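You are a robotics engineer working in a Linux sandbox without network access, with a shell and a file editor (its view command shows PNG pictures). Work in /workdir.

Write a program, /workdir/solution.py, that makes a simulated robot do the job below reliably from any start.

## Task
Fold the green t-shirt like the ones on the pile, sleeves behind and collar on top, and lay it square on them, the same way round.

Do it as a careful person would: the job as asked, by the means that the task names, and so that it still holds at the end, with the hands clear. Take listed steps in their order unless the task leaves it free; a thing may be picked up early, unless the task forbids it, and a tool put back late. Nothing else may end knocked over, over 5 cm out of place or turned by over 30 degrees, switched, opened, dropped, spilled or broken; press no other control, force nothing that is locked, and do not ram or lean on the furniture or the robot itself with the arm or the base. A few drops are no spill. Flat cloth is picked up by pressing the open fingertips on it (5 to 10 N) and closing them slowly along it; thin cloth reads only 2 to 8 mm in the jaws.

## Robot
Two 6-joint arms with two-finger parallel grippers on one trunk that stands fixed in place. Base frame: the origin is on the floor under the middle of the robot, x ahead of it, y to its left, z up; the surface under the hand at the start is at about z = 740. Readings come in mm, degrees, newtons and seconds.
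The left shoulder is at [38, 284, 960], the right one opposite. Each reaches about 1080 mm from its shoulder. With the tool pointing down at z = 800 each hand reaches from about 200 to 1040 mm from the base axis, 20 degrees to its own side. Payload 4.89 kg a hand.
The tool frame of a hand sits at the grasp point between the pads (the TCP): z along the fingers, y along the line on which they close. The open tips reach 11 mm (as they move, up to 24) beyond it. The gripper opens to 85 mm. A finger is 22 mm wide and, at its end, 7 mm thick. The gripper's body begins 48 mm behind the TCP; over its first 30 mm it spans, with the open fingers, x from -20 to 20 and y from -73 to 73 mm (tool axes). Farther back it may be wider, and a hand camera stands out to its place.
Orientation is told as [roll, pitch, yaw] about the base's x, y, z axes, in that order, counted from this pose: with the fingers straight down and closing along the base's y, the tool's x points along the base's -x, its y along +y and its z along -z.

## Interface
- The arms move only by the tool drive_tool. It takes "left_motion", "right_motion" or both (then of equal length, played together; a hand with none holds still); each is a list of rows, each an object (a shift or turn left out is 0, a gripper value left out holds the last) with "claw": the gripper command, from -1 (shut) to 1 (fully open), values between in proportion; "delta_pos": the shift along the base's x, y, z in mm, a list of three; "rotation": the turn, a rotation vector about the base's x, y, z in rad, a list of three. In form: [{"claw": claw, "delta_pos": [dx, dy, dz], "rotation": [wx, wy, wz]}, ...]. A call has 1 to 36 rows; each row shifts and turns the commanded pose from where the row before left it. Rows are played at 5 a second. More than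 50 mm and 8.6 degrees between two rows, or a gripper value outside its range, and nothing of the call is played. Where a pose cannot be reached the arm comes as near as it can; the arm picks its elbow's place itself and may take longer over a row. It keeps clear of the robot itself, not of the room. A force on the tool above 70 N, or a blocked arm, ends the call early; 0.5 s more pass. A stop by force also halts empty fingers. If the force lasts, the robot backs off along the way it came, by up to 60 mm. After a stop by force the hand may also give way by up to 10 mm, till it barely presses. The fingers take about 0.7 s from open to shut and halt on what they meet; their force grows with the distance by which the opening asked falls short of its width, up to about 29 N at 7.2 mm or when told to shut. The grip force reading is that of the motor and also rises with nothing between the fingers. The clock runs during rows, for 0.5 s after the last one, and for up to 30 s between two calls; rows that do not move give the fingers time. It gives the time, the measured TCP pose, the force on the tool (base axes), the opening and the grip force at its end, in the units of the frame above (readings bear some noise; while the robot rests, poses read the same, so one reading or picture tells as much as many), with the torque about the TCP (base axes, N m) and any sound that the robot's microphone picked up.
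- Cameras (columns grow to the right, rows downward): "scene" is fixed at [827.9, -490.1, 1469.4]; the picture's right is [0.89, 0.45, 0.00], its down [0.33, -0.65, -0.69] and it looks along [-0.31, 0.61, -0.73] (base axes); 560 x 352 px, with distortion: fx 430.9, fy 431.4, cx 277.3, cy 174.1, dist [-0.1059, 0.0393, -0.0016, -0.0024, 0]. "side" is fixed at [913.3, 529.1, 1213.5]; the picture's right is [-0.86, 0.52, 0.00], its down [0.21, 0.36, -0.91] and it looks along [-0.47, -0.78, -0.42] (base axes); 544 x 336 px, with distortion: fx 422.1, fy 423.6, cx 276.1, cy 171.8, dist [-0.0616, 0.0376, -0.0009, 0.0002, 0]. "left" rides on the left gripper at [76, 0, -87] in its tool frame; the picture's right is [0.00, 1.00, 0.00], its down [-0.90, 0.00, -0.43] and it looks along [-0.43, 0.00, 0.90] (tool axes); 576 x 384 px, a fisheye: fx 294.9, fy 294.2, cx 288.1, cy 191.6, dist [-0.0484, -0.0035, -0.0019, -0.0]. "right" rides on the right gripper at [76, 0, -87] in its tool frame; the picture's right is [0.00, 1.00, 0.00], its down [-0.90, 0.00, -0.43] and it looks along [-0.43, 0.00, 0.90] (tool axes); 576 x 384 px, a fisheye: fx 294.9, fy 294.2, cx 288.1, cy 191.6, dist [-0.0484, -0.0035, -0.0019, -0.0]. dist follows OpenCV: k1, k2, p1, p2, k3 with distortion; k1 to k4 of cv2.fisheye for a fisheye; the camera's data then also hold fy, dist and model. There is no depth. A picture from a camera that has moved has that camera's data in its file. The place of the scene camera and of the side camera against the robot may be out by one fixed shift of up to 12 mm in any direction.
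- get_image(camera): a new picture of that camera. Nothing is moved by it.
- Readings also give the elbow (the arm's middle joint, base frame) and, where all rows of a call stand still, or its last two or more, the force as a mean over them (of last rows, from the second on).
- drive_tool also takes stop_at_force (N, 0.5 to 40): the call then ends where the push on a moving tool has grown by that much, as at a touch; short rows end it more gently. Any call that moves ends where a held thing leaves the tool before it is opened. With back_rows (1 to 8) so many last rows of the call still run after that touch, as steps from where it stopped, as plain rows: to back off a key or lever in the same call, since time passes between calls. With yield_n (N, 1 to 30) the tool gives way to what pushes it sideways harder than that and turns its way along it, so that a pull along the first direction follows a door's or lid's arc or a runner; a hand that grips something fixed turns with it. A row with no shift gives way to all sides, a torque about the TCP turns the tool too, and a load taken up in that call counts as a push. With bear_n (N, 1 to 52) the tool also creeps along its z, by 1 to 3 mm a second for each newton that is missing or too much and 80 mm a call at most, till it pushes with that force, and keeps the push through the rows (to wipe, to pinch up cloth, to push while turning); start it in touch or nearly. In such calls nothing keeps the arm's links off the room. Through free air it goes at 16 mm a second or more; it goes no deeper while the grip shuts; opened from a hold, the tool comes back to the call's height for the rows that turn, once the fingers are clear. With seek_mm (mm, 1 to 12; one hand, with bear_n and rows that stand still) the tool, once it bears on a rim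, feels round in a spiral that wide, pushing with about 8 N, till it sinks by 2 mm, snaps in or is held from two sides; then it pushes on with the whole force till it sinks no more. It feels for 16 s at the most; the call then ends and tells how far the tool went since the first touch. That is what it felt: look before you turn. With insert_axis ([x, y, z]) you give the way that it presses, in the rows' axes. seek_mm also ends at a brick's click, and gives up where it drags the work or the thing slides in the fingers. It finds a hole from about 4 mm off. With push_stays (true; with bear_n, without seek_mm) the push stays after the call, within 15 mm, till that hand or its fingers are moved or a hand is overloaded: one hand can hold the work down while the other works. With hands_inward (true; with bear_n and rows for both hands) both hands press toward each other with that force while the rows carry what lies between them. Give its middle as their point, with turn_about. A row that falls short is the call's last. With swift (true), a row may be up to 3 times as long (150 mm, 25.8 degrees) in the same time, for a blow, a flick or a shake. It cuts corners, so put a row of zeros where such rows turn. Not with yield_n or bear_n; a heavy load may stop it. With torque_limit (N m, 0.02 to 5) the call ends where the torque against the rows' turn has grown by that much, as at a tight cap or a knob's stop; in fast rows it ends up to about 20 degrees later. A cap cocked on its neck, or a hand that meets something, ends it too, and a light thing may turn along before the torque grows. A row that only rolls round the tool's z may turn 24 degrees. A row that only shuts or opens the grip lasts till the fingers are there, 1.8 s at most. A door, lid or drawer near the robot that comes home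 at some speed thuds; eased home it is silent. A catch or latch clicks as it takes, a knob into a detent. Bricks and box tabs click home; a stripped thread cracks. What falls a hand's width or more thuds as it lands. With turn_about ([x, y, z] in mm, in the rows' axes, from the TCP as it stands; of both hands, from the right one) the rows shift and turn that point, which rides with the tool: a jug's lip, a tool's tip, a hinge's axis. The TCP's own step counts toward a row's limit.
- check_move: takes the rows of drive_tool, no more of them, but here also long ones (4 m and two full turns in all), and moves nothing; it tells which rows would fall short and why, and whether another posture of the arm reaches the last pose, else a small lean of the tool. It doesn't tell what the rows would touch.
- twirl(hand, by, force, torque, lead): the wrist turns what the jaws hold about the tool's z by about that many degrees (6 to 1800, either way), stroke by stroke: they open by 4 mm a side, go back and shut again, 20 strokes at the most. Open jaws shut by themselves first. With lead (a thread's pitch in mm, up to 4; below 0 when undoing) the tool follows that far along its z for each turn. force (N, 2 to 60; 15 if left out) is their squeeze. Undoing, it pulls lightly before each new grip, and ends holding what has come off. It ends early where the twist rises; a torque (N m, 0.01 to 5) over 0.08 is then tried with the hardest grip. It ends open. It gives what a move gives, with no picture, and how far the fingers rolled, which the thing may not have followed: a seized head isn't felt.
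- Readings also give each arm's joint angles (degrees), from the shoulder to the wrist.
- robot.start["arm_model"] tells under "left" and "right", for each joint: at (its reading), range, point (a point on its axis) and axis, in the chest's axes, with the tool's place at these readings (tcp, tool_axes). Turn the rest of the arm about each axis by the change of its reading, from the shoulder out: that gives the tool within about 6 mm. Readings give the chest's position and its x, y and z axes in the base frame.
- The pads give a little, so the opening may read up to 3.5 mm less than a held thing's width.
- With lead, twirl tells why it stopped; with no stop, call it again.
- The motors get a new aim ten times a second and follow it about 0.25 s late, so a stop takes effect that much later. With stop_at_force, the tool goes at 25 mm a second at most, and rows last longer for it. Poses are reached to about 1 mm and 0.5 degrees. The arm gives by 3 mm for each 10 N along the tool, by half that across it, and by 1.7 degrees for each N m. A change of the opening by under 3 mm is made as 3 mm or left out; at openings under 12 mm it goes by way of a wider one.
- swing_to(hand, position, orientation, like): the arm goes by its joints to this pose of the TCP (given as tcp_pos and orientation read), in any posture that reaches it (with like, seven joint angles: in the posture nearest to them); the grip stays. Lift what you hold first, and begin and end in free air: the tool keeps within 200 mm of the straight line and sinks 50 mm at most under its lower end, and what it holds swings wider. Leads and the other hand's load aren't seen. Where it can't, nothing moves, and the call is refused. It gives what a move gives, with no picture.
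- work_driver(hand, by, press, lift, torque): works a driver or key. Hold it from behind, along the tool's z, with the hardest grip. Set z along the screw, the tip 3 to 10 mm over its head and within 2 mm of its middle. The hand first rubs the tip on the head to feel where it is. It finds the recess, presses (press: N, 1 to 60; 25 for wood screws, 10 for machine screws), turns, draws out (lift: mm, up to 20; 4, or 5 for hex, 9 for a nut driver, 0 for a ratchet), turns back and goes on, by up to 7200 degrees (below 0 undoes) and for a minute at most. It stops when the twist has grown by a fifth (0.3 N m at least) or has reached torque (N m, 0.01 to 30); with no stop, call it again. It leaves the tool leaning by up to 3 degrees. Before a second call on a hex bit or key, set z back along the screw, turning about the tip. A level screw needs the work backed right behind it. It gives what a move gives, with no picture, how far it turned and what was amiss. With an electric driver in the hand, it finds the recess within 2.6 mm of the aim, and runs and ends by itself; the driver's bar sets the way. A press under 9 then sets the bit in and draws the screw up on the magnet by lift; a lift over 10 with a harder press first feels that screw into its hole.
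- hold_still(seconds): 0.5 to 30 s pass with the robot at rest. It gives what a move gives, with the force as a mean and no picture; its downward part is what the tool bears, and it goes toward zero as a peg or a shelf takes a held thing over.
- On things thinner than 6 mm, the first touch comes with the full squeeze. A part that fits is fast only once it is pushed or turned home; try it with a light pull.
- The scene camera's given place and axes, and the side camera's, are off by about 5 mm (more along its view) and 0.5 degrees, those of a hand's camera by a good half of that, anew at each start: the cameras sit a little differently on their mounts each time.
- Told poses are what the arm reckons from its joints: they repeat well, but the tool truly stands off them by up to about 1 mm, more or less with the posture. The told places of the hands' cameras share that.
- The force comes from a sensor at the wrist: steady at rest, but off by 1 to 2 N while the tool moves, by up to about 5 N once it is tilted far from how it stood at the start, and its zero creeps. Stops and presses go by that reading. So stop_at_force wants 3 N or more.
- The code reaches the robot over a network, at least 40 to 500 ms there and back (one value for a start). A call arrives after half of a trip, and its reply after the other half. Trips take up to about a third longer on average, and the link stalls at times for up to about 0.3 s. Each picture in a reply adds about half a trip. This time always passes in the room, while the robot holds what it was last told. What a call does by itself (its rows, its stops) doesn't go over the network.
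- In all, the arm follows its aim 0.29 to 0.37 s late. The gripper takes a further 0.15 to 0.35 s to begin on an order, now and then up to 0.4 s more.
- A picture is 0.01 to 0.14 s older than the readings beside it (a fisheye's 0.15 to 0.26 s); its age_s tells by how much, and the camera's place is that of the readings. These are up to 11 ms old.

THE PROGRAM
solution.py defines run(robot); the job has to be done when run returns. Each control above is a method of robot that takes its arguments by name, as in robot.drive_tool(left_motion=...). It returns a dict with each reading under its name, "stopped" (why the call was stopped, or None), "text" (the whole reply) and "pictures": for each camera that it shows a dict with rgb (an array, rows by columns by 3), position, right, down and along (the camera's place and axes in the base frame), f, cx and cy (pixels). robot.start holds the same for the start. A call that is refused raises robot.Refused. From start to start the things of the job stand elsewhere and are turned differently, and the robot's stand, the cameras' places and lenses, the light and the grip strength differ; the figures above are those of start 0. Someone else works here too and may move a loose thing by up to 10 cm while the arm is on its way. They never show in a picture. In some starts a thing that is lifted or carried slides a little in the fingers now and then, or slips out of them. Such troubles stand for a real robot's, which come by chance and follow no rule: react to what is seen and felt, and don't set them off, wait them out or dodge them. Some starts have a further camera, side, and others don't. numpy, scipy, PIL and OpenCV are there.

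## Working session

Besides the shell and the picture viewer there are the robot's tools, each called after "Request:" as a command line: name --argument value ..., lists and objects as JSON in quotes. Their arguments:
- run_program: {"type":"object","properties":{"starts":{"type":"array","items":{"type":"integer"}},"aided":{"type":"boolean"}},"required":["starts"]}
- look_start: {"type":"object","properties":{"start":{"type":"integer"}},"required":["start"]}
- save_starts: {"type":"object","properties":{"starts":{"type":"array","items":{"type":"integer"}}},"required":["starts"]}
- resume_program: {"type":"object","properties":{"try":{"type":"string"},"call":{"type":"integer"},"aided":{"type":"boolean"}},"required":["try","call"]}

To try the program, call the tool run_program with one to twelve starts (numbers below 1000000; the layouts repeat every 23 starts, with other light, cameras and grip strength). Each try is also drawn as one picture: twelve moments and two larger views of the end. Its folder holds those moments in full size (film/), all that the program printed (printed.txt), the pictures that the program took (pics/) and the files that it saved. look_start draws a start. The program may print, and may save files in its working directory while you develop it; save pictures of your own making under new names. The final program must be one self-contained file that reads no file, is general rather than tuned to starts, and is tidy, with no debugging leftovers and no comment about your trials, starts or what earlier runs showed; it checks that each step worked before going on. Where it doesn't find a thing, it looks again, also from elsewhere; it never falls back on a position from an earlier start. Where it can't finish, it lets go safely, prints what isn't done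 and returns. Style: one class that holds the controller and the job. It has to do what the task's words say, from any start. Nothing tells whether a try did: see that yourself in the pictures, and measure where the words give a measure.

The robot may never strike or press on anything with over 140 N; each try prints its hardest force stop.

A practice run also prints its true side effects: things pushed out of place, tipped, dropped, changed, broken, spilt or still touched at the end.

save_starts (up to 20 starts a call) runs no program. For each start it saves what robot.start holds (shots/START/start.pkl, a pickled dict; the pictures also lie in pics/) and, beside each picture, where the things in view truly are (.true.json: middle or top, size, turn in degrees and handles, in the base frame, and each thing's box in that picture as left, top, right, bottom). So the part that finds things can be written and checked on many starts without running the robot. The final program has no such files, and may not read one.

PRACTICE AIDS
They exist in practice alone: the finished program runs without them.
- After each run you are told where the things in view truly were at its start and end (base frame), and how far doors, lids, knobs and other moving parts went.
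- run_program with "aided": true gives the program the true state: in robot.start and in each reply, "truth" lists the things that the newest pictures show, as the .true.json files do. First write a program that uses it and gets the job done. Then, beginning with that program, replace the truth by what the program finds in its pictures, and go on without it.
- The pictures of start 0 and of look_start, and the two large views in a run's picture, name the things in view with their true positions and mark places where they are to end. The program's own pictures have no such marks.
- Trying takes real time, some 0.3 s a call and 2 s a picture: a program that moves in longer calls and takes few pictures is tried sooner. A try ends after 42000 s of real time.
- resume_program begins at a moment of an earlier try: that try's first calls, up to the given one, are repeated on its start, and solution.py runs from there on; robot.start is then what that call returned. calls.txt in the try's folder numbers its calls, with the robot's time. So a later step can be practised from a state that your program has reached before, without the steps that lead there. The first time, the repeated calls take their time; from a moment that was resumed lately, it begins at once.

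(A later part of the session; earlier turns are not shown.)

```bash
cd /workdir; sed -n 1,420p core.py
```

```text
"""Unfolds a crumpled t-shirt, folds it like those on the pile and lays it on them.

Lengths are in mm and angles in degrees, in the base frame. A hand pose is
[x, y, z, yaw, lean_x, lean_y]: the place of the shut fingertips, the turn about the
vertical, and how far the hand leans from the vertical toward +x and +y.
"""
import itertools

import cv2
import numpy as np
from scipy import ndimage, optimize
from scipy.spatial.transform import Rotation

TABLE = 740.0
TIP = 24.0
SIDE = {"left": 1.0, "right": -1.0}
HANDS = tuple(SIDE)
CELL = 2.0
GRID_X = np.arange(100.0, 1300.0, CELL)
GRID_Y = np.arange(-900.0, 1000.0, CELL)
GRID = np.stack(np.meshgrid(GRID_X, GRID_Y, indexing="ij"), -1)


class Setback(Exception):
    """A step did not work out."""


def unit(degrees):
    return np.array([np.cos(np.radians(degrees)), np.sin(np.radians(degrees))])


def heading(vector):
    return float(np.degrees(np.arctan2(vector[1], vector[0])))


def wrap(degrees, period=360.0):
    return (degrees + period / 2) % period - period / 2


def claw_for(opening):
    return float(np.clip(opening / 42.6 - 1, -1, 1))


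def place_of(cells):
    """Base x, y of (row, column) cells of the top view."""
    return np.asarray(cells, float) * CELL + [GRID_X[0], GRID_Y[0]]


def sample(image, points):
    """Values of a top view at base x, y points."""
    cells = (np.asarray(points, float) - [GRID_X[0], GRID_Y[0]]) / CELL
    return ndimage.map_coordinates(image, np.moveaxis(cells, -1, 0).reshape(2, -1), order=1,
                                   mode="nearest").reshape(cells.shape[:-1])


def largest(mask):
    count, labels, stats, _ = cv2.connectedComponentsWithStats(mask.astype(np.uint8))
    return labels == 1 + np.argmax(stats[1:, cv2.CC_STAT_AREA]) if count > 1 else mask.astype(bool)


def outline_of(mask):
    """Anticlockwise outline of a blob, with points about 2 mm apart."""
    contours, _ = cv2.findContours(mask.astype(np.uint8), cv2.RETR_EXTERNAL, cv2.CHAIN_APPROX_NONE)
    line = place_of(max(contours, key=len)[:, 0, ::-1])
    if cv2.contourArea(line.astype(np.float32), True) < 0:
        line = line[::-1]
    line = ndimage.gaussian_filter1d(line, 1.0, axis=0, mode="wrap")
    line = np.vstack([line, line[:1]])
    run = np.r_[0, np.cumsum(np.linalg.norm(np.diff(line, axis=0), axis=1))]
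    at = np.arange(0, run[-1], 2.0)
    return np.c_[np.interp(at, run, line[:, 0]), np.interp(at, run, line[:, 1])]


def depth_of(mask):
    """Distance from a blob's outline: positive inside, negative outside."""
    mask = mask.astype(np.uint8)
    inside = cv2.distanceTransform(mask, cv2.DIST_L2, cv2.DIST_MASK_PRECISE)
    outside = cv2.distanceTransform(1 - mask, cv2.DIST_L2, cv2.DIST_MASK_PRECISE)
    return CELL * np.where(mask, inside - 0.5, 0.5 - outside)


def to_base(frame, along, across=0.0):
    """A frame is [x, y, heading]; its first axis points to the collar."""
    return frame[:2] + np.multiply.outer(along, unit(frame[2])) + np.multiply.outer(across, unit(frame[2] + 90))


def to_frame(frame, points):
    return (points - frame[:2]) @ np.c_[unit(frame[2]), unit(frame[2] + 90)]


def points_along(polygon, spacing=6.0):
    corners = np.vstack([polygon, polygon[:1]])
    return np.vstack([np.linspace(a, b, 1 + int(np.linalg.norm(b - a) / spacing), endpoint=False)
                      for a, b in zip(corners, corners[1:])])


def fit_shape(mask, polygon, headings):
    """The frame in which a polygon holds a blob and shares the most outline with it."""
    cell, size = 4.0, 300
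    filled = cv2.fillPoly(np.zeros((size, size), np.uint8), [np.int32((polygon[:, ::-1] / cell + size / 3) * 16)], 1, shift=4)
    depth = depth_of(filled) * cell / CELL
    merit = (np.exp(-(depth / 9) ** 2) + np.clip((depth + 10) / 30, -2, 0)).astype(np.float32)
    middle = GRID[mask].mean(0)
    line = outline_of(mask)[::2]

    def score(frame):
        return ndimage.map_coordinates(merit, to_frame(frame, line).T / cell + size / 3, order=1, mode="nearest").sum()

    frames = []
    for way in headings:
        cells = to_frame(np.r_[middle, way], line) / cell
        corner = cells.min(0)
        cells = np.minimum(np.round(cells - corner), size - 2).astype(int)
        stencil = np.zeros(cells.max(0) + 1, np.float32)
        np.add.at(stencil, tuple(cells.T), 1)
        scores = cv2.matchTemplate(merit, stencil, cv2.TM_CCORR)
        shift = (np.array(np.unravel_index(np.argmax(scores), scores.shape)) - size / 3 - corner) * cell
        frames.append(np.r_[to_base(np.r_[middle, way], *-shift), way])
    fits = [optimize.minimize(lambda frame: -score(frame), start, method="Nelder-Mead", options={
        "initial_simplex": np.vstack([start, start + np.diag([4, 4, 1.5])]), "xatol": 0.2, "fatol": 0.1})
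        for start in sorted(frames, key=score)[-5:]]
    return min(fits, key=lambda fit: fit.fun).x


def pixels_of(picture, points):
    """Where base points show in a hand camera's picture, and their angle off its axis."""
    rays = points - np.asarray(picture["position"])
    x, y, z = (rays @ np.asarray(picture[axis]) for axis in ("right", "down", "along"))
    radius = np.hypot(x, y) + 1e-9
    angle = np.arctan2(radius, z)
    scale = angle * np.polyval([*picture["dist"][3::-1], 1.0], angle ** 2) / radius
    return picture["cx"] + picture["f"] * x * scale, picture["cy"] + picture["fy"] * y * scale, angle


def free_of_fingers(picture, opening):
    """The part of a hand camera's picture that the gripper leaves free."""
    rows, columns = np.indices(picture["rgb"].shape[:2])
    side = np.abs(columns - picture["cx"]) / picture["f"]
    down = (rows - picture["cy"]) / picture["fy"]
    free = down < 0.115
    if opening > 80:
        free |= down < np.interp(side, [0, 0.18, 0.27, 0.28, 0.42, 0.55, 0.75, 0.9],
                                 [0.53, 0.53, 0.45, 0.115, 0.115, 0.29, 0.33, 0.6])
    return free


def top_view(picture, height):
    """A picture laid out on the level plane at a height: its colours and how far to trust each cell."""
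    points = np.dstack([GRID, np.full(GRID.shape[:2], height)])
    column, row, angle = pixels_of(picture, points)
    column, row = column.astype(np.float32), row.astype(np.float32)
    colours = cv2.remap(picture["rgb"], column, row, cv2.INTER_LINEAR).astype(np.float32)
    free = cv2.remap(free_of_fingers(picture, picture["opening"]).astype(np.float32), column, row, cv2.INTER_LINEAR)
    rays = points - np.asarray(picture["position"])
    steep = np.abs(rays[..., 2]) / np.linalg.norm(rays, axis=-1)
    return colours, ((free > 0.99) & (angle < 1.0)) * steep ** 12


def greenness(colours):
    red, green, blue = np.moveaxis(colours, -1, 0)
    return np.clip(0.5 + 4 * ((green - np.maximum(red, blue)) / (green + red + 20) - 0.035), 0, 1)


def redness(colours):
    red, green, blue = np.moveaxis(colours, -1, 0)
    return np.clip(0.5 + 4 * ((red + blue - 2 * green) / (red + green + 20) - 0.15), 0, 1) * (red > 1.3 * blue)


def blend(pictures, height, measure):
    """A measure of colour in the top view, merged from several pictures, and the cells that were seen."""
    views = [top_view(picture, height) for picture in pictures]
    weight = sum(trust for _, trust in views)
    return sum(measure(colours) * trust for colours, trust in views) / np.maximum(weight, 1e-12), weight > 0


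def turn_of(poses):
    poses = np.atleast_2d(poses)
    zero = np.zeros(len(poses))
    return (Rotation.from_rotvec(np.c_[-poses[:, 5], poses[:, 4], zero], degrees=True)
            * Rotation.from_rotvec(np.c_[zero, zero, poses[:, 3]], degrees=True))


def arm_balls(hand, poses):
    """Balls that cover the arm at each pose, their radii, and how far each pose is within reach."""
    poses, side = np.atleast_2d(poses), SIDE[hand]
    axes = turn_of(poses).as_matrix()
    x, y, z = -axes[:, :, 0], axes[:, :, 1], -axes[:, :, 2]
    shoulder = np.array([60.0, 420.0 * side, 960.0])
    tcp = poses[:, :3] - TIP * z
    wrist = tcp - 242 * z
    offset = wrist - shoulder
    swing = np.arctan2(offset[:, 1], offset[:, 0]) + side * np.arcsin(
        np.minimum(134 / np.hypot(offset[:, 0], offset[:, 1]), 1))
    ahead = np.c_[np.cos(swing), np.sin(swing), 0 * swing]
    outward = side * np.c_[-np.sin(swing), np.cos(swing), 0 * swing]
    link = side * np.cross(z, outward)
    link /= np.linalg.norm(link, axis=1, keepdims=True)
    knuckle = wrist - 100 * link
    cuff = knuckle + 127 * outward
    run, rise = ((knuckle - shoulder) * ahead).sum(1), knuckle[:, 2] - shoulder[2]
    stretch = np.hypot(run, rise)
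    raised = np.arctan2(rise, run) + np.arccos(np.clip((425 ** 2 + stretch ** 2 - 392 ** 2) / (850 * stretch), -1, 1))
    elbow = shoulder + 425 * (np.cos(raised)[:, None] * ahead + np.outer(np.sin(raised), [0, 0, 1]))
    roll = np.degrees(np.arctan2((link * y).sum(1), -(link * x).sum(1)))
    balls = [(elbow, 65), (elbow - 135 * outward, 65)]
    balls += [(elbow + (cuff - elbow) * part, 45) for part in (0.2, 0.4, 0.6, 0.8, 1.0)]
    balls += [((cuff + knuckle) / 2, 45), (knuckle - 15 * link, 50), ((knuckle + wrist) / 2, 45),
              (wrist - 20 * z, 47), (wrist + 40 * z, 45), (wrist + 100 * z, 42), (wrist + 155 * z, 40),
              (tcp - 50 * z + 45 * y, 26), (tcp - 50 * z - 45 * y, 26), (tcp, 24), (tcp + 84 * x - 103 * z, 33)]
    slack = np.minimum.reduce([802 - stretch, run - 150, 3 * (165 - np.abs(roll))])
    return (np.stack([centre for centre, _ in balls], 1).astype(np.float32),
            np.array([radius for _, radius in balls], np.float32), slack)


def room_between(left, right, radii):
    """Least distance between two sets of arm balls, broadcast over their leading axes."""
    apart = np.linalg.norm(left[..., :, None, :] - right[..., None, :, :], axis=-1)
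    return (apart - radii[:, None] - radii[None, :]).min((-2, -1))


class ShirtFolder:
    """The controller and the job."""

    OPENING = 34.0
    PRESS = 7.0
    ROOM = 25.0
    # Half the flat shirt's outline, from the middle of the hem to the middle of the collar, in body widths.
    HALF = np.array([[0, 0], [0, 0.5], [0.835, 0.5], [0.825, 0.62], [1.105, 0.737], [1.235, 0.5], [1.43, 0.14], [1.41, 0]])
    HEM, CUFF, SHOULDER, NECK = 1, 4, 5, 6

    def __init__(self, robot):
        self.robot = robot
        self.state = robot.start
        self.near, self.far, self.left_edge = 200.0, 880.0, 300.0
        self.pile = self.pile_size = self.pile_top = self.width = None
        self.pictures = []

    def note(self, text, **shown):
        print(f"{self.state['t']:.0f} s: {text}")

    # ---- Motion

    def pose(self, hand):
        turn = Rotation.from_euler("xyz", self.state[f"{hand}_orientation"], degrees=True)
        up = turn.apply([0, 0, 1.0])
        lean = up[:2] * np.degrees(np.arccos(min(up[2], 1.0))) / max(np.hypot(*up[:2]), 1e-9)
        yaw = (turn_of([0, 0, 0, 0, *lean]).inv() * turn).as_rotvec(degrees=True)[0, 2]
        return np.r_[np.array(self.state[f"{hand}_tcp_pos"]) - TIP * up, yaw, lean]

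    def holds(self, hand):
        return 0.7 < self.state[f"{hand}_finger_gap"] < 28

    def drive(self, rows, **options):
        for first in range(0, len(next(iter(rows.values()))), 36):
            self.state = self.robot.drive_tool(
                **{f"{hand}_motion": motion[first:first + 36] for hand, motion in rows.items()}, **options)
            if self.state["stopped"]:
                return False
        return True

    def move(self, tracks, openings=None, step=48.0, rest=0, **options):
        """Takes each hand through its poses, all in step. Openings, one a pose, are reached on the way."""
        last = {hand: self.pose(hand) for hand in tracks}
        last_opening = {hand: self.state[f"{hand}_finger_gap"] for hand in tracks}
        rows = {hand: [] for hand in tracks}
        for index, goals in enumerate(zip(*tracks.values())):
            goals = dict(zip(tracks, np.array(goals, float)))
            turns = {hand: np.linalg.norm(goal[3:] - last[hand][3:]) for hand, goal in goals.items()}
            count = int(np.ceil(max(max((np.linalg.norm(goal[:3] - last[hand][:3]) + 0.42 * turns[hand]) / step,
                                        turns[hand] / 8.2, 1e-3) for hand, goal in goals.items())))
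            for hand, goal in goals.items():
                poses = np.linspace(last[hand], goal, count + 1)
                turn = turn_of(poses)
                shifts = np.diff(poses[:, :3] + turn.apply([0, 0, TIP]), axis=0)
                for number, (shift, rotation) in enumerate(zip(shifts, (turn[1:] * turn[:-1].inv()).as_rotvec())):
                    rows[hand].append({"delta_pos": shift.tolist(), "rotation": rotation.tolist()})
                    if openings is not None and openings[index] is not None:
                        rows[hand][-1]["claw"] = claw_for(
                            np.interp(number + 1, [0, count], [last_opening[hand], openings[index]]))
                last[hand] = goal
                if openings is not None and openings[index] is not None:
                    last_opening[hand] = openings[index]
        for motion in rows.values():
            motion += [{"delta_pos": [0, 0, 0]}] * rest
        if not self.drive(rows, **options):
            if "stop_at_force" in options:
                return False
            raise Setback(f"a move ended early ({self.state['stopped']})")
        if any(np.linalg.norm(self.pose(hand)[:3] - last[hand][:3]) > 20 for hand in tracks):
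            raise Setback("a hand did not get where it was sent")
        return True

    def usable(self, hand, poses):
        """Arm balls at these poses, and which poses are in reach and clear of the wall and the table."""
        balls, radii, slack = arm_balls(hand, poses)
        wall = self.far - np.where(balls[:, :, 2] + radii > TABLE + 170, 75, 15)
        clear = (balls[:, :, 0] + radii < wall).all(1) & (balls[:, [-1, -3, -4], 2] - radii[[-1, -3, -4]] > TABLE + np.array([10, 4, 4])).all(1)
        return balls, radii, clear & (slack > 0)

    def lean_for(self, aims, former=None, pinching=False):
        """Leans the hands as little off their aims as reach and each other demand. Gives cost and poses."""
        found = {}
        for hand, aim in aims.items():
            if pinching:
                leans = np.outer([0, 10, -10, 20, -20, 30, -30, 40, -40], unit(aim[3]))
            else:
                leans = np.array([aim[4:], [0, 0]] + [size * unit(way) for size in (12, 22, 33, 45, 62) for way in range(0, 360, 45)])
            poses = np.c_[np.tile(aim[:4], (len(leans), 1)), leans]
            balls, radii, good = self.usable(hand, poses)
            if not good.any():
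                return np.inf, None
            cost = np.linalg.norm(leans - aim[4:], axis=1)
            if former is not None:
                cost = cost + 0.4 * np.linalg.norm(poses[:, 4:] - former[hand][4:], axis=1)
            found[hand] = poses[good], balls[good], cost[good]
        for hand in HANDS:
            if hand not in found:
                balls, radii, _ = arm_balls(hand, self.pose(hand))
                found[hand] = self.pose(hand)[None], balls, np.zeros(1)
        room = room_between(found["left"][1][:, None], found["right"][1][None], radii)
        cost = np.where(room > self.ROOM, found["left"][2][:, None] + found["right"][2][None], np.inf)
        best = np.unravel_index(np.argmin(cost), cost.shape)
        return cost[best], {hand: found[hand][0][i] for hand, i in zip(HANDS, best) if hand in aims}

    def fit_tracks(self, tracks, former=None, pinching=0):
        """Leans for whole tracks, of which so many first poses are pinches. Gives the worst cost and the tracks."""
        worst, fitted = 0.0, {hand: [] for hand in tracks}
        for index, aims in enumerate(zip(*tracks.values())):
            cost, former = self.lean_for(dict(zip(tracks, aims)), former, index < pinching)
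            if not np.isfinite(cost):
                return np.inf, None
            worst = max(worst, cost)
            for hand in tracks:
                fitted[hand].append(former[hand])
        return worst, fitted

    def carry(self, tracks, **options):
        """Moves hands that hold the cloth, leaning them as needed, and checks that they still hold it."""
        _, fitted = self.fit_tracks(tracks, {hand: self.pose(hand) for hand in tracks})
        if fitted is None:
            raise Setback("the way is out of reach")
        self.move(fitted, **options)
        if not all(self.holds(hand) for hand in tracks):
            raise Setback("the cloth slipped out")

    def above(self, hand, pose, height):
        """A pose so much higher, drawn in toward the robot where the reach demands it."""
        poses = pose + np.outer(np.arange(0, 70, 10), [-1, 0, 0, 0, 0, 0]) + [0, 0, height, 0, 0, 0]
        return poses[np.argmax(np.minimum(arm_balls(hand, poses)[2], 0))]

    def parked(self, hand):
        return np.array([430.0, 430.0 * SIDE[hand] - 150 * (hand == "left"), 1100.0, 0, 0, 0])

    def travel(self, goals, opening=None):
        """Takes empty hands to poses above the table by a way on which the arms do not meet."""
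        here = {hand: self.pose(hand) for hand in HANDS}
        goals = {**here, **goals}
        raised = {hand: self.above(hand, pose, max(TABLE + 90 - pose[2], 0)) for hand, pose in here.items()}
        aside = {hand: self.parked(hand) for hand in HANDS}
        routes = [[]]
        for one, other in (HANDS, HANDS[::-1]):
            routes.append([{one: goals[one], other: raised[other]}])
            routes.append([{one: aside[one], other: raised[other]}, {one: aside[one], other: goals[other]}])
        routes.append([aside])
        best = None
        for route in routes:
            stops = [raised, *route, goals]
            poses = {hand: np.vstack([np.linspace(a[hand], b[hand], 16) for a, b in zip(stops, stops[1:])])
                     for hand in HANDS}
            (left, radii, left_slack), (right, _, right_slack) = (arm_balls(hand, poses[hand]) for hand in HANDS)
            room = min(room_between(left, right, radii).min(), 30 + left_slack.min(), 30 + right_slack.min(), 18)
            if best is None or room > best[0]:
                best = room, stops
        stops = [stop for stop in best[1] if any(np.abs(stop[hand] - here[hand]).max() > 1 for hand in HANDS)]
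        if stops:
            self.move({hand: [stop[hand] for stop in stops] for hand in HANDS}, [opening] * len(stops), rest=1)

    # ---- Seeing

    def snap(self, hand):
        reply = self.robot.get_image(camera=hand)
        return {**reply["pictures"][hand], "opening": self.state[f"{hand}_finger_gap"]}

    def look(self, centre, height=430.0, apart=160.0):
        """Brings both cameras above a place and takes their pictures."""
        x = min(centre[0] - 0.12 * height, self.far - 170)
        for drawn_in in range(0, 400, 40):
            aims = {hand: [x - drawn_in * (hand == "left" and centre[1] < -200),
                           centre[1] + apart * SIDE[hand] - drawn_in * np.sign(centre[1]), TABLE + height, 0, 0, 0]
                    for hand in HANDS}
            cost, poses = self.lean_for(aims)
            if cost <= 32:
                break
        self.travel(poses, 85.2)
        self.pictures = [self.snap(hand) for hand in HANDS]

    def cloth(self, height=TABLE + 3, pictures=None):
        """The shirt's blob in the top view, print included."""
        green, _ = blend(pictures or self.pictures, height, greenness)
        on_table = (GRID[..., 0] > self.near - 120) & (GRID[..., 0] < self.far)
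        return ndimage.binary_fill_holes(largest((cv2.GaussianBlur(green, (0, 0), 0.7) > 0.5) & on_table))

    def print_area(self, pictures=None):
        """How much white print shows amid the green, in square mm."""
        pictures = pictures or self.pictures
        white, _ = blend(pictures, TABLE + 3, lambda c: (c[..., 2] > 0.8 * c[..., 0]) & (c[..., 0] > 0.9 * c[..., 1])
                         & (c[..., 1] > 90))
        return float(((white > 0.5) & (depth_of(self.cloth(pictures=pictures)) > 8)).sum() * CELL ** 2)

    def find_table(self):
        def woodiness(colours):
            red, _, blue = np.moveaxis(colours, -1, 0)
            return ((red - blue > 0.14 * (red + blue)) & (red > 60)) | (red > 235)

        wood, _ = blend(self.pictures, TABLE, woodiness)
        top = largest(cv2.morphologyEx((wood > 0.5).astype(np.uint8), cv2.MORPH_OPEN, np.ones((9, 9))))
        if top.sum() * CELL ** 2 < 2e5:
            raise Setback("the table is not in view")
        columns = np.flatnonzero(top.sum(0) * CELL > 250)
        self.near = float(np.percentile(GRID_X[top[:, columns].argmax(0)], 40))
```

```bash
cd /workdir; sed -n 420,740p core.py
```

```text
        self.near = float(np.percentile(GRID_X[top[:, columns].argmax(0)], 40))
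        rows = np.flatnonzero((GRID_X > self.near + 20) & (GRID_X < self.near + 400))
        self.left_edge = float(np.percentile(GRID_Y[-1 - top[rows, ::-1].argmax(1)], 60))
        self.far = float(np.percentile(GRID_X[-1 - top[::-1, columns].argmax(0)], 60))

    def box_of(self, mask):
        """Middle and heading of a blob's long axis, and its length and width."""
        centre, size, angle = cv2.minAreaRect(outline_of(mask).astype(np.float32))
        frame = np.array([*centre, angle + 90 * (size[1] > size[0])])
        for _ in range(2):
            line = to_frame(frame, outline_of(mask))
            edges = [line[(np.abs(line[:, 0]) < 0.33 * max(size)) & (line[:, 1] * side > 0)] for side in (1, -1)]
            slope, offset = np.mean([np.polyfit(*edge.T, 1) for edge in edges], axis=0)
            ends = line[:, 0].min(), line[:, 0].max()
            frame = np.r_[to_base(frame, np.mean(ends), offset), frame[2] + np.degrees(np.arctan(slope))]
        return frame, np.array([ends[1] - ends[0], np.median(edges[0][:, 1]) - np.median(edges[1][:, 1]) + CELL])

    def find_pile(self, pictures):
        """Place, size and height of the pile's top shirt, from two pictures."""
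        def top_shirt(views, height):
            return ndimage.binary_fill_holes(largest(blend(views, height, redness)[0] > 0.5))

        heights = np.array([TABLE + 20, TABLE + 60])
        masks = [[top_shirt([picture], height) for picture in pictures] for height in heights]
        if not all(2e4 < mask.sum() * CELL ** 2 < 8e4 for pair in masks for mask in pair):
            raise Setback("the pile is not in view")
        low, high = (GRID[a].mean(0) - GRID[b].mean(0) for a, b in masks)
        self.pile_top = float(np.interp(low @ (low - high) / ((low - high) @ (low - high)), [-1, 2], [TABLE - 20, TABLE + 100]))
        mask = top_shirt(pictures, self.pile_top - 4)
        self.pile, self.pile_size = self.box_of(mask)
        line = to_frame(self.pile, outline_of(mask))
        notch = [self.pile_size[0] / 2 - np.median(end * line[(np.abs(line[:, 1]) < 20) & (end * line[:, 0] > 0), 0])
                 for end in (1, -1)]
        self.pile[2] = wrap(self.pile[2] + 180 * (notch[1] > notch[0]))
        self.note(f"pile at {self.pile.round()}, {self.pile_size.round()} mm, top {self.pile_top:.0f}", mask=mask)

    def look_at_pile(self, centre):
        pictures = []
        here = self.pose("right")[:2]
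        ends = sorted((np.array([min(centre[0] - 40, self.far - 170), centre[1] + shift]) for shift in (90, -90)),
                      key=lambda end: np.linalg.norm(end - here))
        for end in ends:
            _, poses = self.lean_for({"right": [*end, TABLE + 290, 0, 0, 0], "left": self.parked("left") + [0, 200 * (centre[1] > -250), 0, 0, 0, 0]})
            if poses is None:
                raise Setback("the pile is out of reach")
            self.travel(poses, 85.2)
            pictures.append(self.snap("right"))
        return pictures

    def survey(self):
        """Finds the table's edges, the pile and the free place to work in."""
        middle = (self.pose("left")[1] + self.pose("right")[1]) / 2
        self.pictures = []
        for lean in (10, -12):
            self.travel({hand: np.array([480, middle + 250 * SIDE[hand], TABLE + 400, 0, lean, 0]) for hand in HANDS}, 85.2)
            self.pictures += [self.snap(hand) for hand in HANDS]
        self.find_table()
        self.note(f"table from x {self.near:.0f} to {self.far:.0f}, up to y {self.left_edge:.0f}")
        pile = largest(blend(self.pictures, TABLE + 30, redness)[0] > 0.5)
        if pile.sum() * CELL ** 2 < 5e3:
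            raise Setback("the pile is not in view")
        self.find_pile(self.look_at_pile(GRID[pile].mean(0)))
        self.width = 1.39 * self.pile_size[0]

    def work_y(self):
        """The y of the line along which the shirt is spread, between the pile and the table's end."""
        corners = to_base(self.pile, *(np.array([[1, 1, -1, -1], [1, -1, 1, -1]]) * self.pile_size[:, None] / 2))
        return float(min(max(corners[:, 1].max() + 262, 0), self.left_edge - 255))

    def shape(self, folded=()):
        """The shirt's outline in its frame, with these sides (+1, -1) folded in."""
        half = self.HALF * self.width
        narrow = np.vstack([half[:self.HEM + 1], half[self.SHOULDER:]])
        narrow[2, 0] = np.interp(self.pile_size[1] / 2, *narrow[[3, 2], ::-1].T)
        narrow[1:3, 1] = self.pile_size[1] / 2
        return np.vstack([narrow if 1 in folded else half, ((narrow if -1 in folded else half) * [1, -1])[-2:0:-1]])

    def misfits(self, mask, frame, folded=()):
        """How far the hem, the sides and the collar end lie off the shape, each at its worst but for a few points."""
        points = points_along(self.shape(folded))
        off = np.abs(sample(depth_of(mask), to_base(frame, *points.T)))
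        along, across = points.T / self.width
        parts = [(along < 0.01) & (np.abs(across) < 0.4), (along > 0.15) & (along < 0.75), (along > 1.25) & (np.abs(across) < 0.3)]
        return np.array([np.percentile(off[part], 85) for part in parts])

    # ---- Gripping

    def plan_grips(self, grips, hands=HANDS):
        """Shares grips out among the hands. A grip is (closing heading, track of [x, y, z, lean_x, lean_y])
        and begins at the pinch. Gives each hand's poses, or None."""
        options = []
        for order in itertools.permutations(hands, len(grips)):
            choices = []
            for hand, (closing, track) in zip(order, grips):
                yaws = [(abs(off) * 0.6, yaw) for off in (0, -20, 20, -40, 40)
                        for yaw in wrap(closing + off - 90, 180) + np.array([-180, 0, 180]) if abs(yaw) < 135]
                tracks = [(cost + 0.02 * abs(yaw + 60 * SIDE[hand]), np.insert(np.array(track, float), 3, yaw, axis=1))
                          for cost, yaw in yaws]
                choices.append([(cost, hand, poses) for cost, poses in tracks])
            options += [(sum(cost for cost, _, _ in pick), {hand: poses for _, hand, poses in pick})
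                        for pick in itertools.product(*choices)]
        if len(grips) == 1:
            self.travel({hand: self.parked(hand) + [0, 200 * (hand == "left"), 0, 0, 0, 0] for hand in HANDS})
        best = np.inf, None
        for cost, tracks in sorted(options, key=lambda option: option[0]):
            if cost >= best[0]:
                break
            extra, fitted = self.fit_tracks(tracks, pinching=1)
            if cost + extra < best[0]:
                best = cost + extra, fitted
        return best[1]

    def drift_at(self, hand, mask, place, height):
        """How far the cloth round a place lies off its blob, as a hovering hand's camera sees it."""
        green, seen = blend([self.snap(hand)], height, greenness)
        points = GRID[seen & (np.linalg.norm(GRID - place, axis=-1) < 55)]
        if len(points) < 300:
            return np.zeros(2)
        now, then = sample(green, points) > 0.5, cv2.GaussianBlur(mask.astype(np.float32), (0, 0), 0.8)
        shifts = np.array(list(itertools.product(np.arange(-14, 15, 2.0), repeat=2)))
        errors = np.array([np.abs(sample(then, points - shift) - now).mean() for shift in shifts])
        best = np.argmin(errors + 6e-4 * np.linalg.norm(shifts, axis=1))
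        self.note(f"{hand} drift {shifts[best]} error {errors[best]:.2f}")
        if errors[best] > 0.2:
            raise Setback("the cloth is not where it was seen")
        return shifts[best]

    def pinch(self, poses, mask, inward, opening=None, height=TABLE + 3):
        """Pinches the cloth at each hand's pose. The finger on the inward side keeps its place on the cloth."""
        opening = opening or self.OPENING
        self.travel({hand: self.above(hand, pose, 85) for hand, pose in poses.items()}, opening)
        drifts = {hand: self.drift_at(hand, mask, pose[:2], height) for hand, pose in poses.items()}
        self.move({hand: [pose + [*drifts[hand], 6, 0, 0, 0]] for hand, pose in poses.items()}, step=30)
        rows = {}
        for hand, pose in poses.items():
            closing = unit(pose[3] + 90)
            slide = closing * (closing @ inward[hand]) * opening / 2 / 6
            rows[hand] = [{"delta_pos": [0, 0, -0.1]}] * 3 + [
                {"claw": claw_for(gap), "delta_pos": [*slide, 0.2]} for gap in np.linspace(opening, 0, 7)[1:]]
            rows[hand] += [{"delta_pos": [0, 0, 0.1]}] * 2
        self.drive(rows, bear_n=self.PRESS)
        self.note("pinched " + ", ".join(f"{self.state[hand + '_finger_gap']} mm at {self.pose(hand).round()}" for hand in poses))
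        if not all(self.holds(hand) for hand in poses):
            raise Setback("a pinch came up empty")

    def let_go(self, hands, opening=22.0):
        """Opens a little and lifts the hands."""
        poses = {hand: self.pose(hand) for hand in hands}
        self.drive({hand: [{"claw": claw_for(opening)}] for hand in hands})
        self.move({hand: [self.above(hand, pose, height) for height in (30, 90)] for hand, pose in poses.items()}, step=30)

    # ---- Unfolding

    def tension(self):
        line = self.pose("left")[:3] - self.pose("right")[:3]
        pull = np.array(self.state["right_wrist_force"]) - np.array(self.state["left_wrist_force"])
        return float(pull @ line / np.linalg.norm(line) / 2)

    def pick_grips(self, mask, frame):
        """Two places to hang the shirt from: the hem's corners if they show, else other ends of its outline.
        Also tells whether they are the hem's, of which the first is on the frame's left."""
        depth = depth_of(mask)
        shared = np.abs(sample(depth, to_base(frame, *points_along(self.shape()).T))) < 12
        self.note(f"shared {shared.mean():.2f}")
        if shared.mean() > 0.33 and mask.sum() * CELL ** 2 > 0.75 * self.width ** 2:
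            pairs = [((self.HEM, 1), (self.HEM, -1))] + [
                ((one, side), (other, side * turn)) for one, other, turn in (
                    (self.CUFF, self.CUFF, -1), (self.CUFF, self.NECK, -1), (self.CUFF, self.HEM, 1), (self.CUFF, self.NECK, 1))
                for side in (1, -1)]
            for pair in pairs:
                marks = np.array([to_base(frame, *(self.HALF[mark] * [1, side] * self.width)) for mark, side in pair])
                if (np.abs(sample(depth, marks)) < (50 if pair is pairs[0] else 25)).all():
                    return [self.inside(mask, mark, self.BITE) for mark in marks], pair is pairs[0]
        rim = place_of(cv2.convexHull(np.argwhere(depth >= self.BITE).astype(np.int32))[:, 0])
        chords = np.linalg.norm(rim[:, None] - rim[None], axis=-1)
        return list(rim[list(np.unravel_index(np.argmax(chords), chords.shape))]), False

    def spread(self, mask, places, hem, face_up, height):
        """Lifts the shirt by two places, draws it taut and lays it out, face down if they are the hem's corners."""
        line = places[0] - places[1]
        plan = self.plan_grips([(heading(line) + 90, [[*place, TABLE, 0, 0], [*place, TABLE + 150, 0, 0]]) for place in places])
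        if plan is None:
            raise Setback("the shirt is out of reach")
        self.pinch({hand: track[0] for hand, track in plan.items()}, mask, {hand: np.zeros(2) for hand in HANDS},
                   None if hem else self.WIDE, height)
        first_in_right = np.linalg.norm(plan["right"][0][:2] - places[0]) < 1
        away = not hem or first_in_right != face_up
        y, x = self.work_y(), max(self.near + (25 if hem else 45), 340)
        turn = wrap(90 - heading(plan["left"][0][:2] - plan["right"][0][:2]))
        yaws = {hand: 90.0 * np.sign(plan[hand][0][3] + turn + 1e-6) for hand in HANDS}

        def both(x, z, span):
            return {hand: [x, y + SIDE[hand] * span / 2, TABLE + z, yaws[hand], 0, 0] for hand in HANDS}

        def along(stops):
            return {hand: [stop[hand] for stop in stops] for hand in HANDS}

        span = max(min(np.linalg.norm(line) - 25, 260), 190)
        self.carry(along([{hand: plan[hand][1] for hand in HANDS}, both(x + 130, 490, span)]), rest=2)
        slack, pull = self.tension(), 0.0
        while span < 520 and pull < 1.2:
            span += 18 if pull > 0.4 or hem else 26
            self.carry(along([both(x + 130, 490, span)]), rest=2)
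            pull = self.tension() - slack
            self.note(f"span {span:.0f} tension {pull:.2f} slack {slack:.2f}")
        span -= min(4 + 3 * pull, 16)
        self.before_release({})
        ends = [x + 430 - run if not away else x + run for run, _ in self.LAY]
        self.carry(along([both(end, z, span) for end, (_, z) in zip(ends, self.LAY)]), step=42)
        self.before_release({})
        self.let_go(HANDS)
        return np.array([x + 215, y])

    LAY = [(0, 470), (0, 405), (60, 320), (170, 190), (290, 80), (380, 30), (425, 12)]
    BITE, WIDE = 13.0, 40.0

    # ---- Folding

    def turn_over(self, mask, places, way, line, lean, drop, opening, height):
        """Pinches places and lays them over a line (a point on it), in the direction of a unit vector.
        Tells whether they could be reached."""
        grips = []
        for place in places:
            held = place + way * opening / 2
            arm = (line - held) @ way
            track = [[*place, TABLE, 0, 0]]
            for part, rise in ((0.25, 0.45), (0.8, 0.8), (1.3, 0.65), (1.75, 0.3)):
                track.append([*(held + way * arm * part), TABLE + max(rise * arm, 4) + drop * part / 2, *(way * lean * part / 2)])
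            track.append([*(held + way * (2 * arm - self.BULGE)), TABLE + drop, *(way * lean)])
            grips.append((heading(way), track))
        plan = self.plan_grips(grips)
        if plan is None:
            return False
        self.pinch({hand: track[0] for hand, track in plan.items()}, mask, {hand: way for hand in plan}, opening, height)
        self.move({hand: track[1:] for hand, track in plan.items()}, step=32, rest=1)
        if not all(self.holds(hand) for hand in plan):
            raise Setback("the cloth slipped out")
        self.before_release(plan)
        self.let_go(list(plan))
        return True

    def before_release(self, plan):
        pass

    BULGE, INSET, LEAN, DROP, NARROW, LEAN2, OPEN3, INSET3, SLOW = 8.0, 16.0, 20.0, 12.0, 7.0, 25.0, 44.0, 12.0, 28.0
    RISE = 0.0

    def inside(self, mask, place, depth):
        """The point nearest to a place that lies so deep in a blob."""
        points = GRID[depth_of(mask) >= depth]
        return points[np.argmin(np.linalg.norm(points - place, axis=1))]

    def fold_side(self, mask, frame, side):
        line = to_frame(frame, outline_of(mask))
        hem = np.median(line[(np.abs(line[:, 1] - side * 90) < 30) & (line[:, 0] < 100), 0])
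        edge = line[(np.abs(line[:, 0] - hem - 33) < 12) & (line[:, 1] * side > 0)]
        sleeve = line[line[:, 0] > 0.95 * self.width]
        reach = (sleeve[:, 1] * side).max()
        outer = sleeve[sleeve[:, 1] * side > reach - 25].mean(0)
        places = [to_base(frame, hem + 28.0, np.median(edge[:, 1]) - side * self.INSET),
                  self.inside(mask, to_base(frame, outer[0], outer[1] - side * 8), 16)]
        half = self.pile_size[1] / 2 - self.NARROW
        fold = -side * unit(frame[2] + 90), to_base(frame, 0.0, side * half), self.LEAN, self.DROP, self.OPENING, TABLE + 4
        if not (self.turn_over(mask, places, *fold) or all(self.turn_over(mask, [place], *fold) for place in places[::-1])):
            raise Setback("the fold is out of reach")

    def fold_half(self, mask, frame):
        line = to_frame(frame, outline_of(mask))
        top = line[:, 0].max()
        crease = top - self.pile_size[0] - 24
        places = []
        for side in (1, -1):
            end = line[line[:, 0] > top - 110]
            across = side * (np.percentile(side * end[:, 1], 90) - 24)
            places.append(to_base(frame, end[np.abs(end[:, 1] - across) < 6, 0].max() - 24, across))
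        fold = -unit(frame[2]), to_base(frame, crease), self.LEAN2, 24.0, 40.0, TABLE + 8
        if not (self.turn_over(mask, places, *fold) or self.turn_over(mask, [np.mean(places, axis=0)], *fold)):
            raise Setback("the fold is out of reach")
        return to_base(frame, crease - self.pile_size[0] / 2)

    def lay_on_pile(self, mask, frame, size):
        """Carries the folded shirt by the middle of its fold. Its frame is at its middle."""
        inset, opening = self.INSET3, self.OPEN3
        place = to_base(frame, inset - size[0] / 2)
        ahead = unit(self.pile[2])
        turn = wrap(self.pile[2] - frame[2])
        target = to_base(self.pile, inset + opening / 2 - 8 - (self.pile_size[0] + size[0]) / 4)
        length = size[0] - inset - opening / 2
        top = self.pile_top
        curve = [(length + 25, length + 40), (length + 15, length - 5), (0.7 * length, 0.6 * length + self.RISE),
                 (0.35 * length, 0.3 * length + self.RISE), (15, 30), (0, 20)]
        best = np.inf, None
        self.travel({"left": self.parked("left") + [0, 200, 0, 0, 0, 0]})
        for yaw, extra in itertools.product(wrap(frame[2] + 90, 180) + np.array([-180, 0, 180]), (-360, 0, 360)):
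            if abs(turn + extra) > 215 or abs(yaw) > 150 or abs(yaw + turn + extra) > 150:
                continue
            back = unit(frame[2])
            track = [[*place, TABLE, yaw, 0, 0], [*(place + back * 50), TABLE + 100, yaw, 0, 0],
                     [*(place + back * 140), top + length + 40, yaw, 0, 0]]
            track += [[*(target + ahead * behind), top + above, yaw + turn + extra, 0, 0] for behind, above in curve]
            cost, fitted = self.fit_tracks({"right": track}, pinching=1)
            cost += 0.02 * abs(turn + extra)
            if cost < best[0]:
                best = cost, fitted["right"]
        if best[1] is None:
            raise Setback("the pile is out of reach")
        self.pinch({"right": best[1][0]}, mask, {"right": unit(frame[2])}, opening, TABLE + 22)
        self.move({"right": best[1][1:3]}, step=32, rest=1)
        self.before_release({})
        self.move({"right": best[1][3:4]}, step=40, rest=2)
        self.before_release({})
        self.move({"right": best[1][4:]}, step=self.SLOW, rest=1)
        self.before_release({})
        self.let_go(["right"], 30.0)
```

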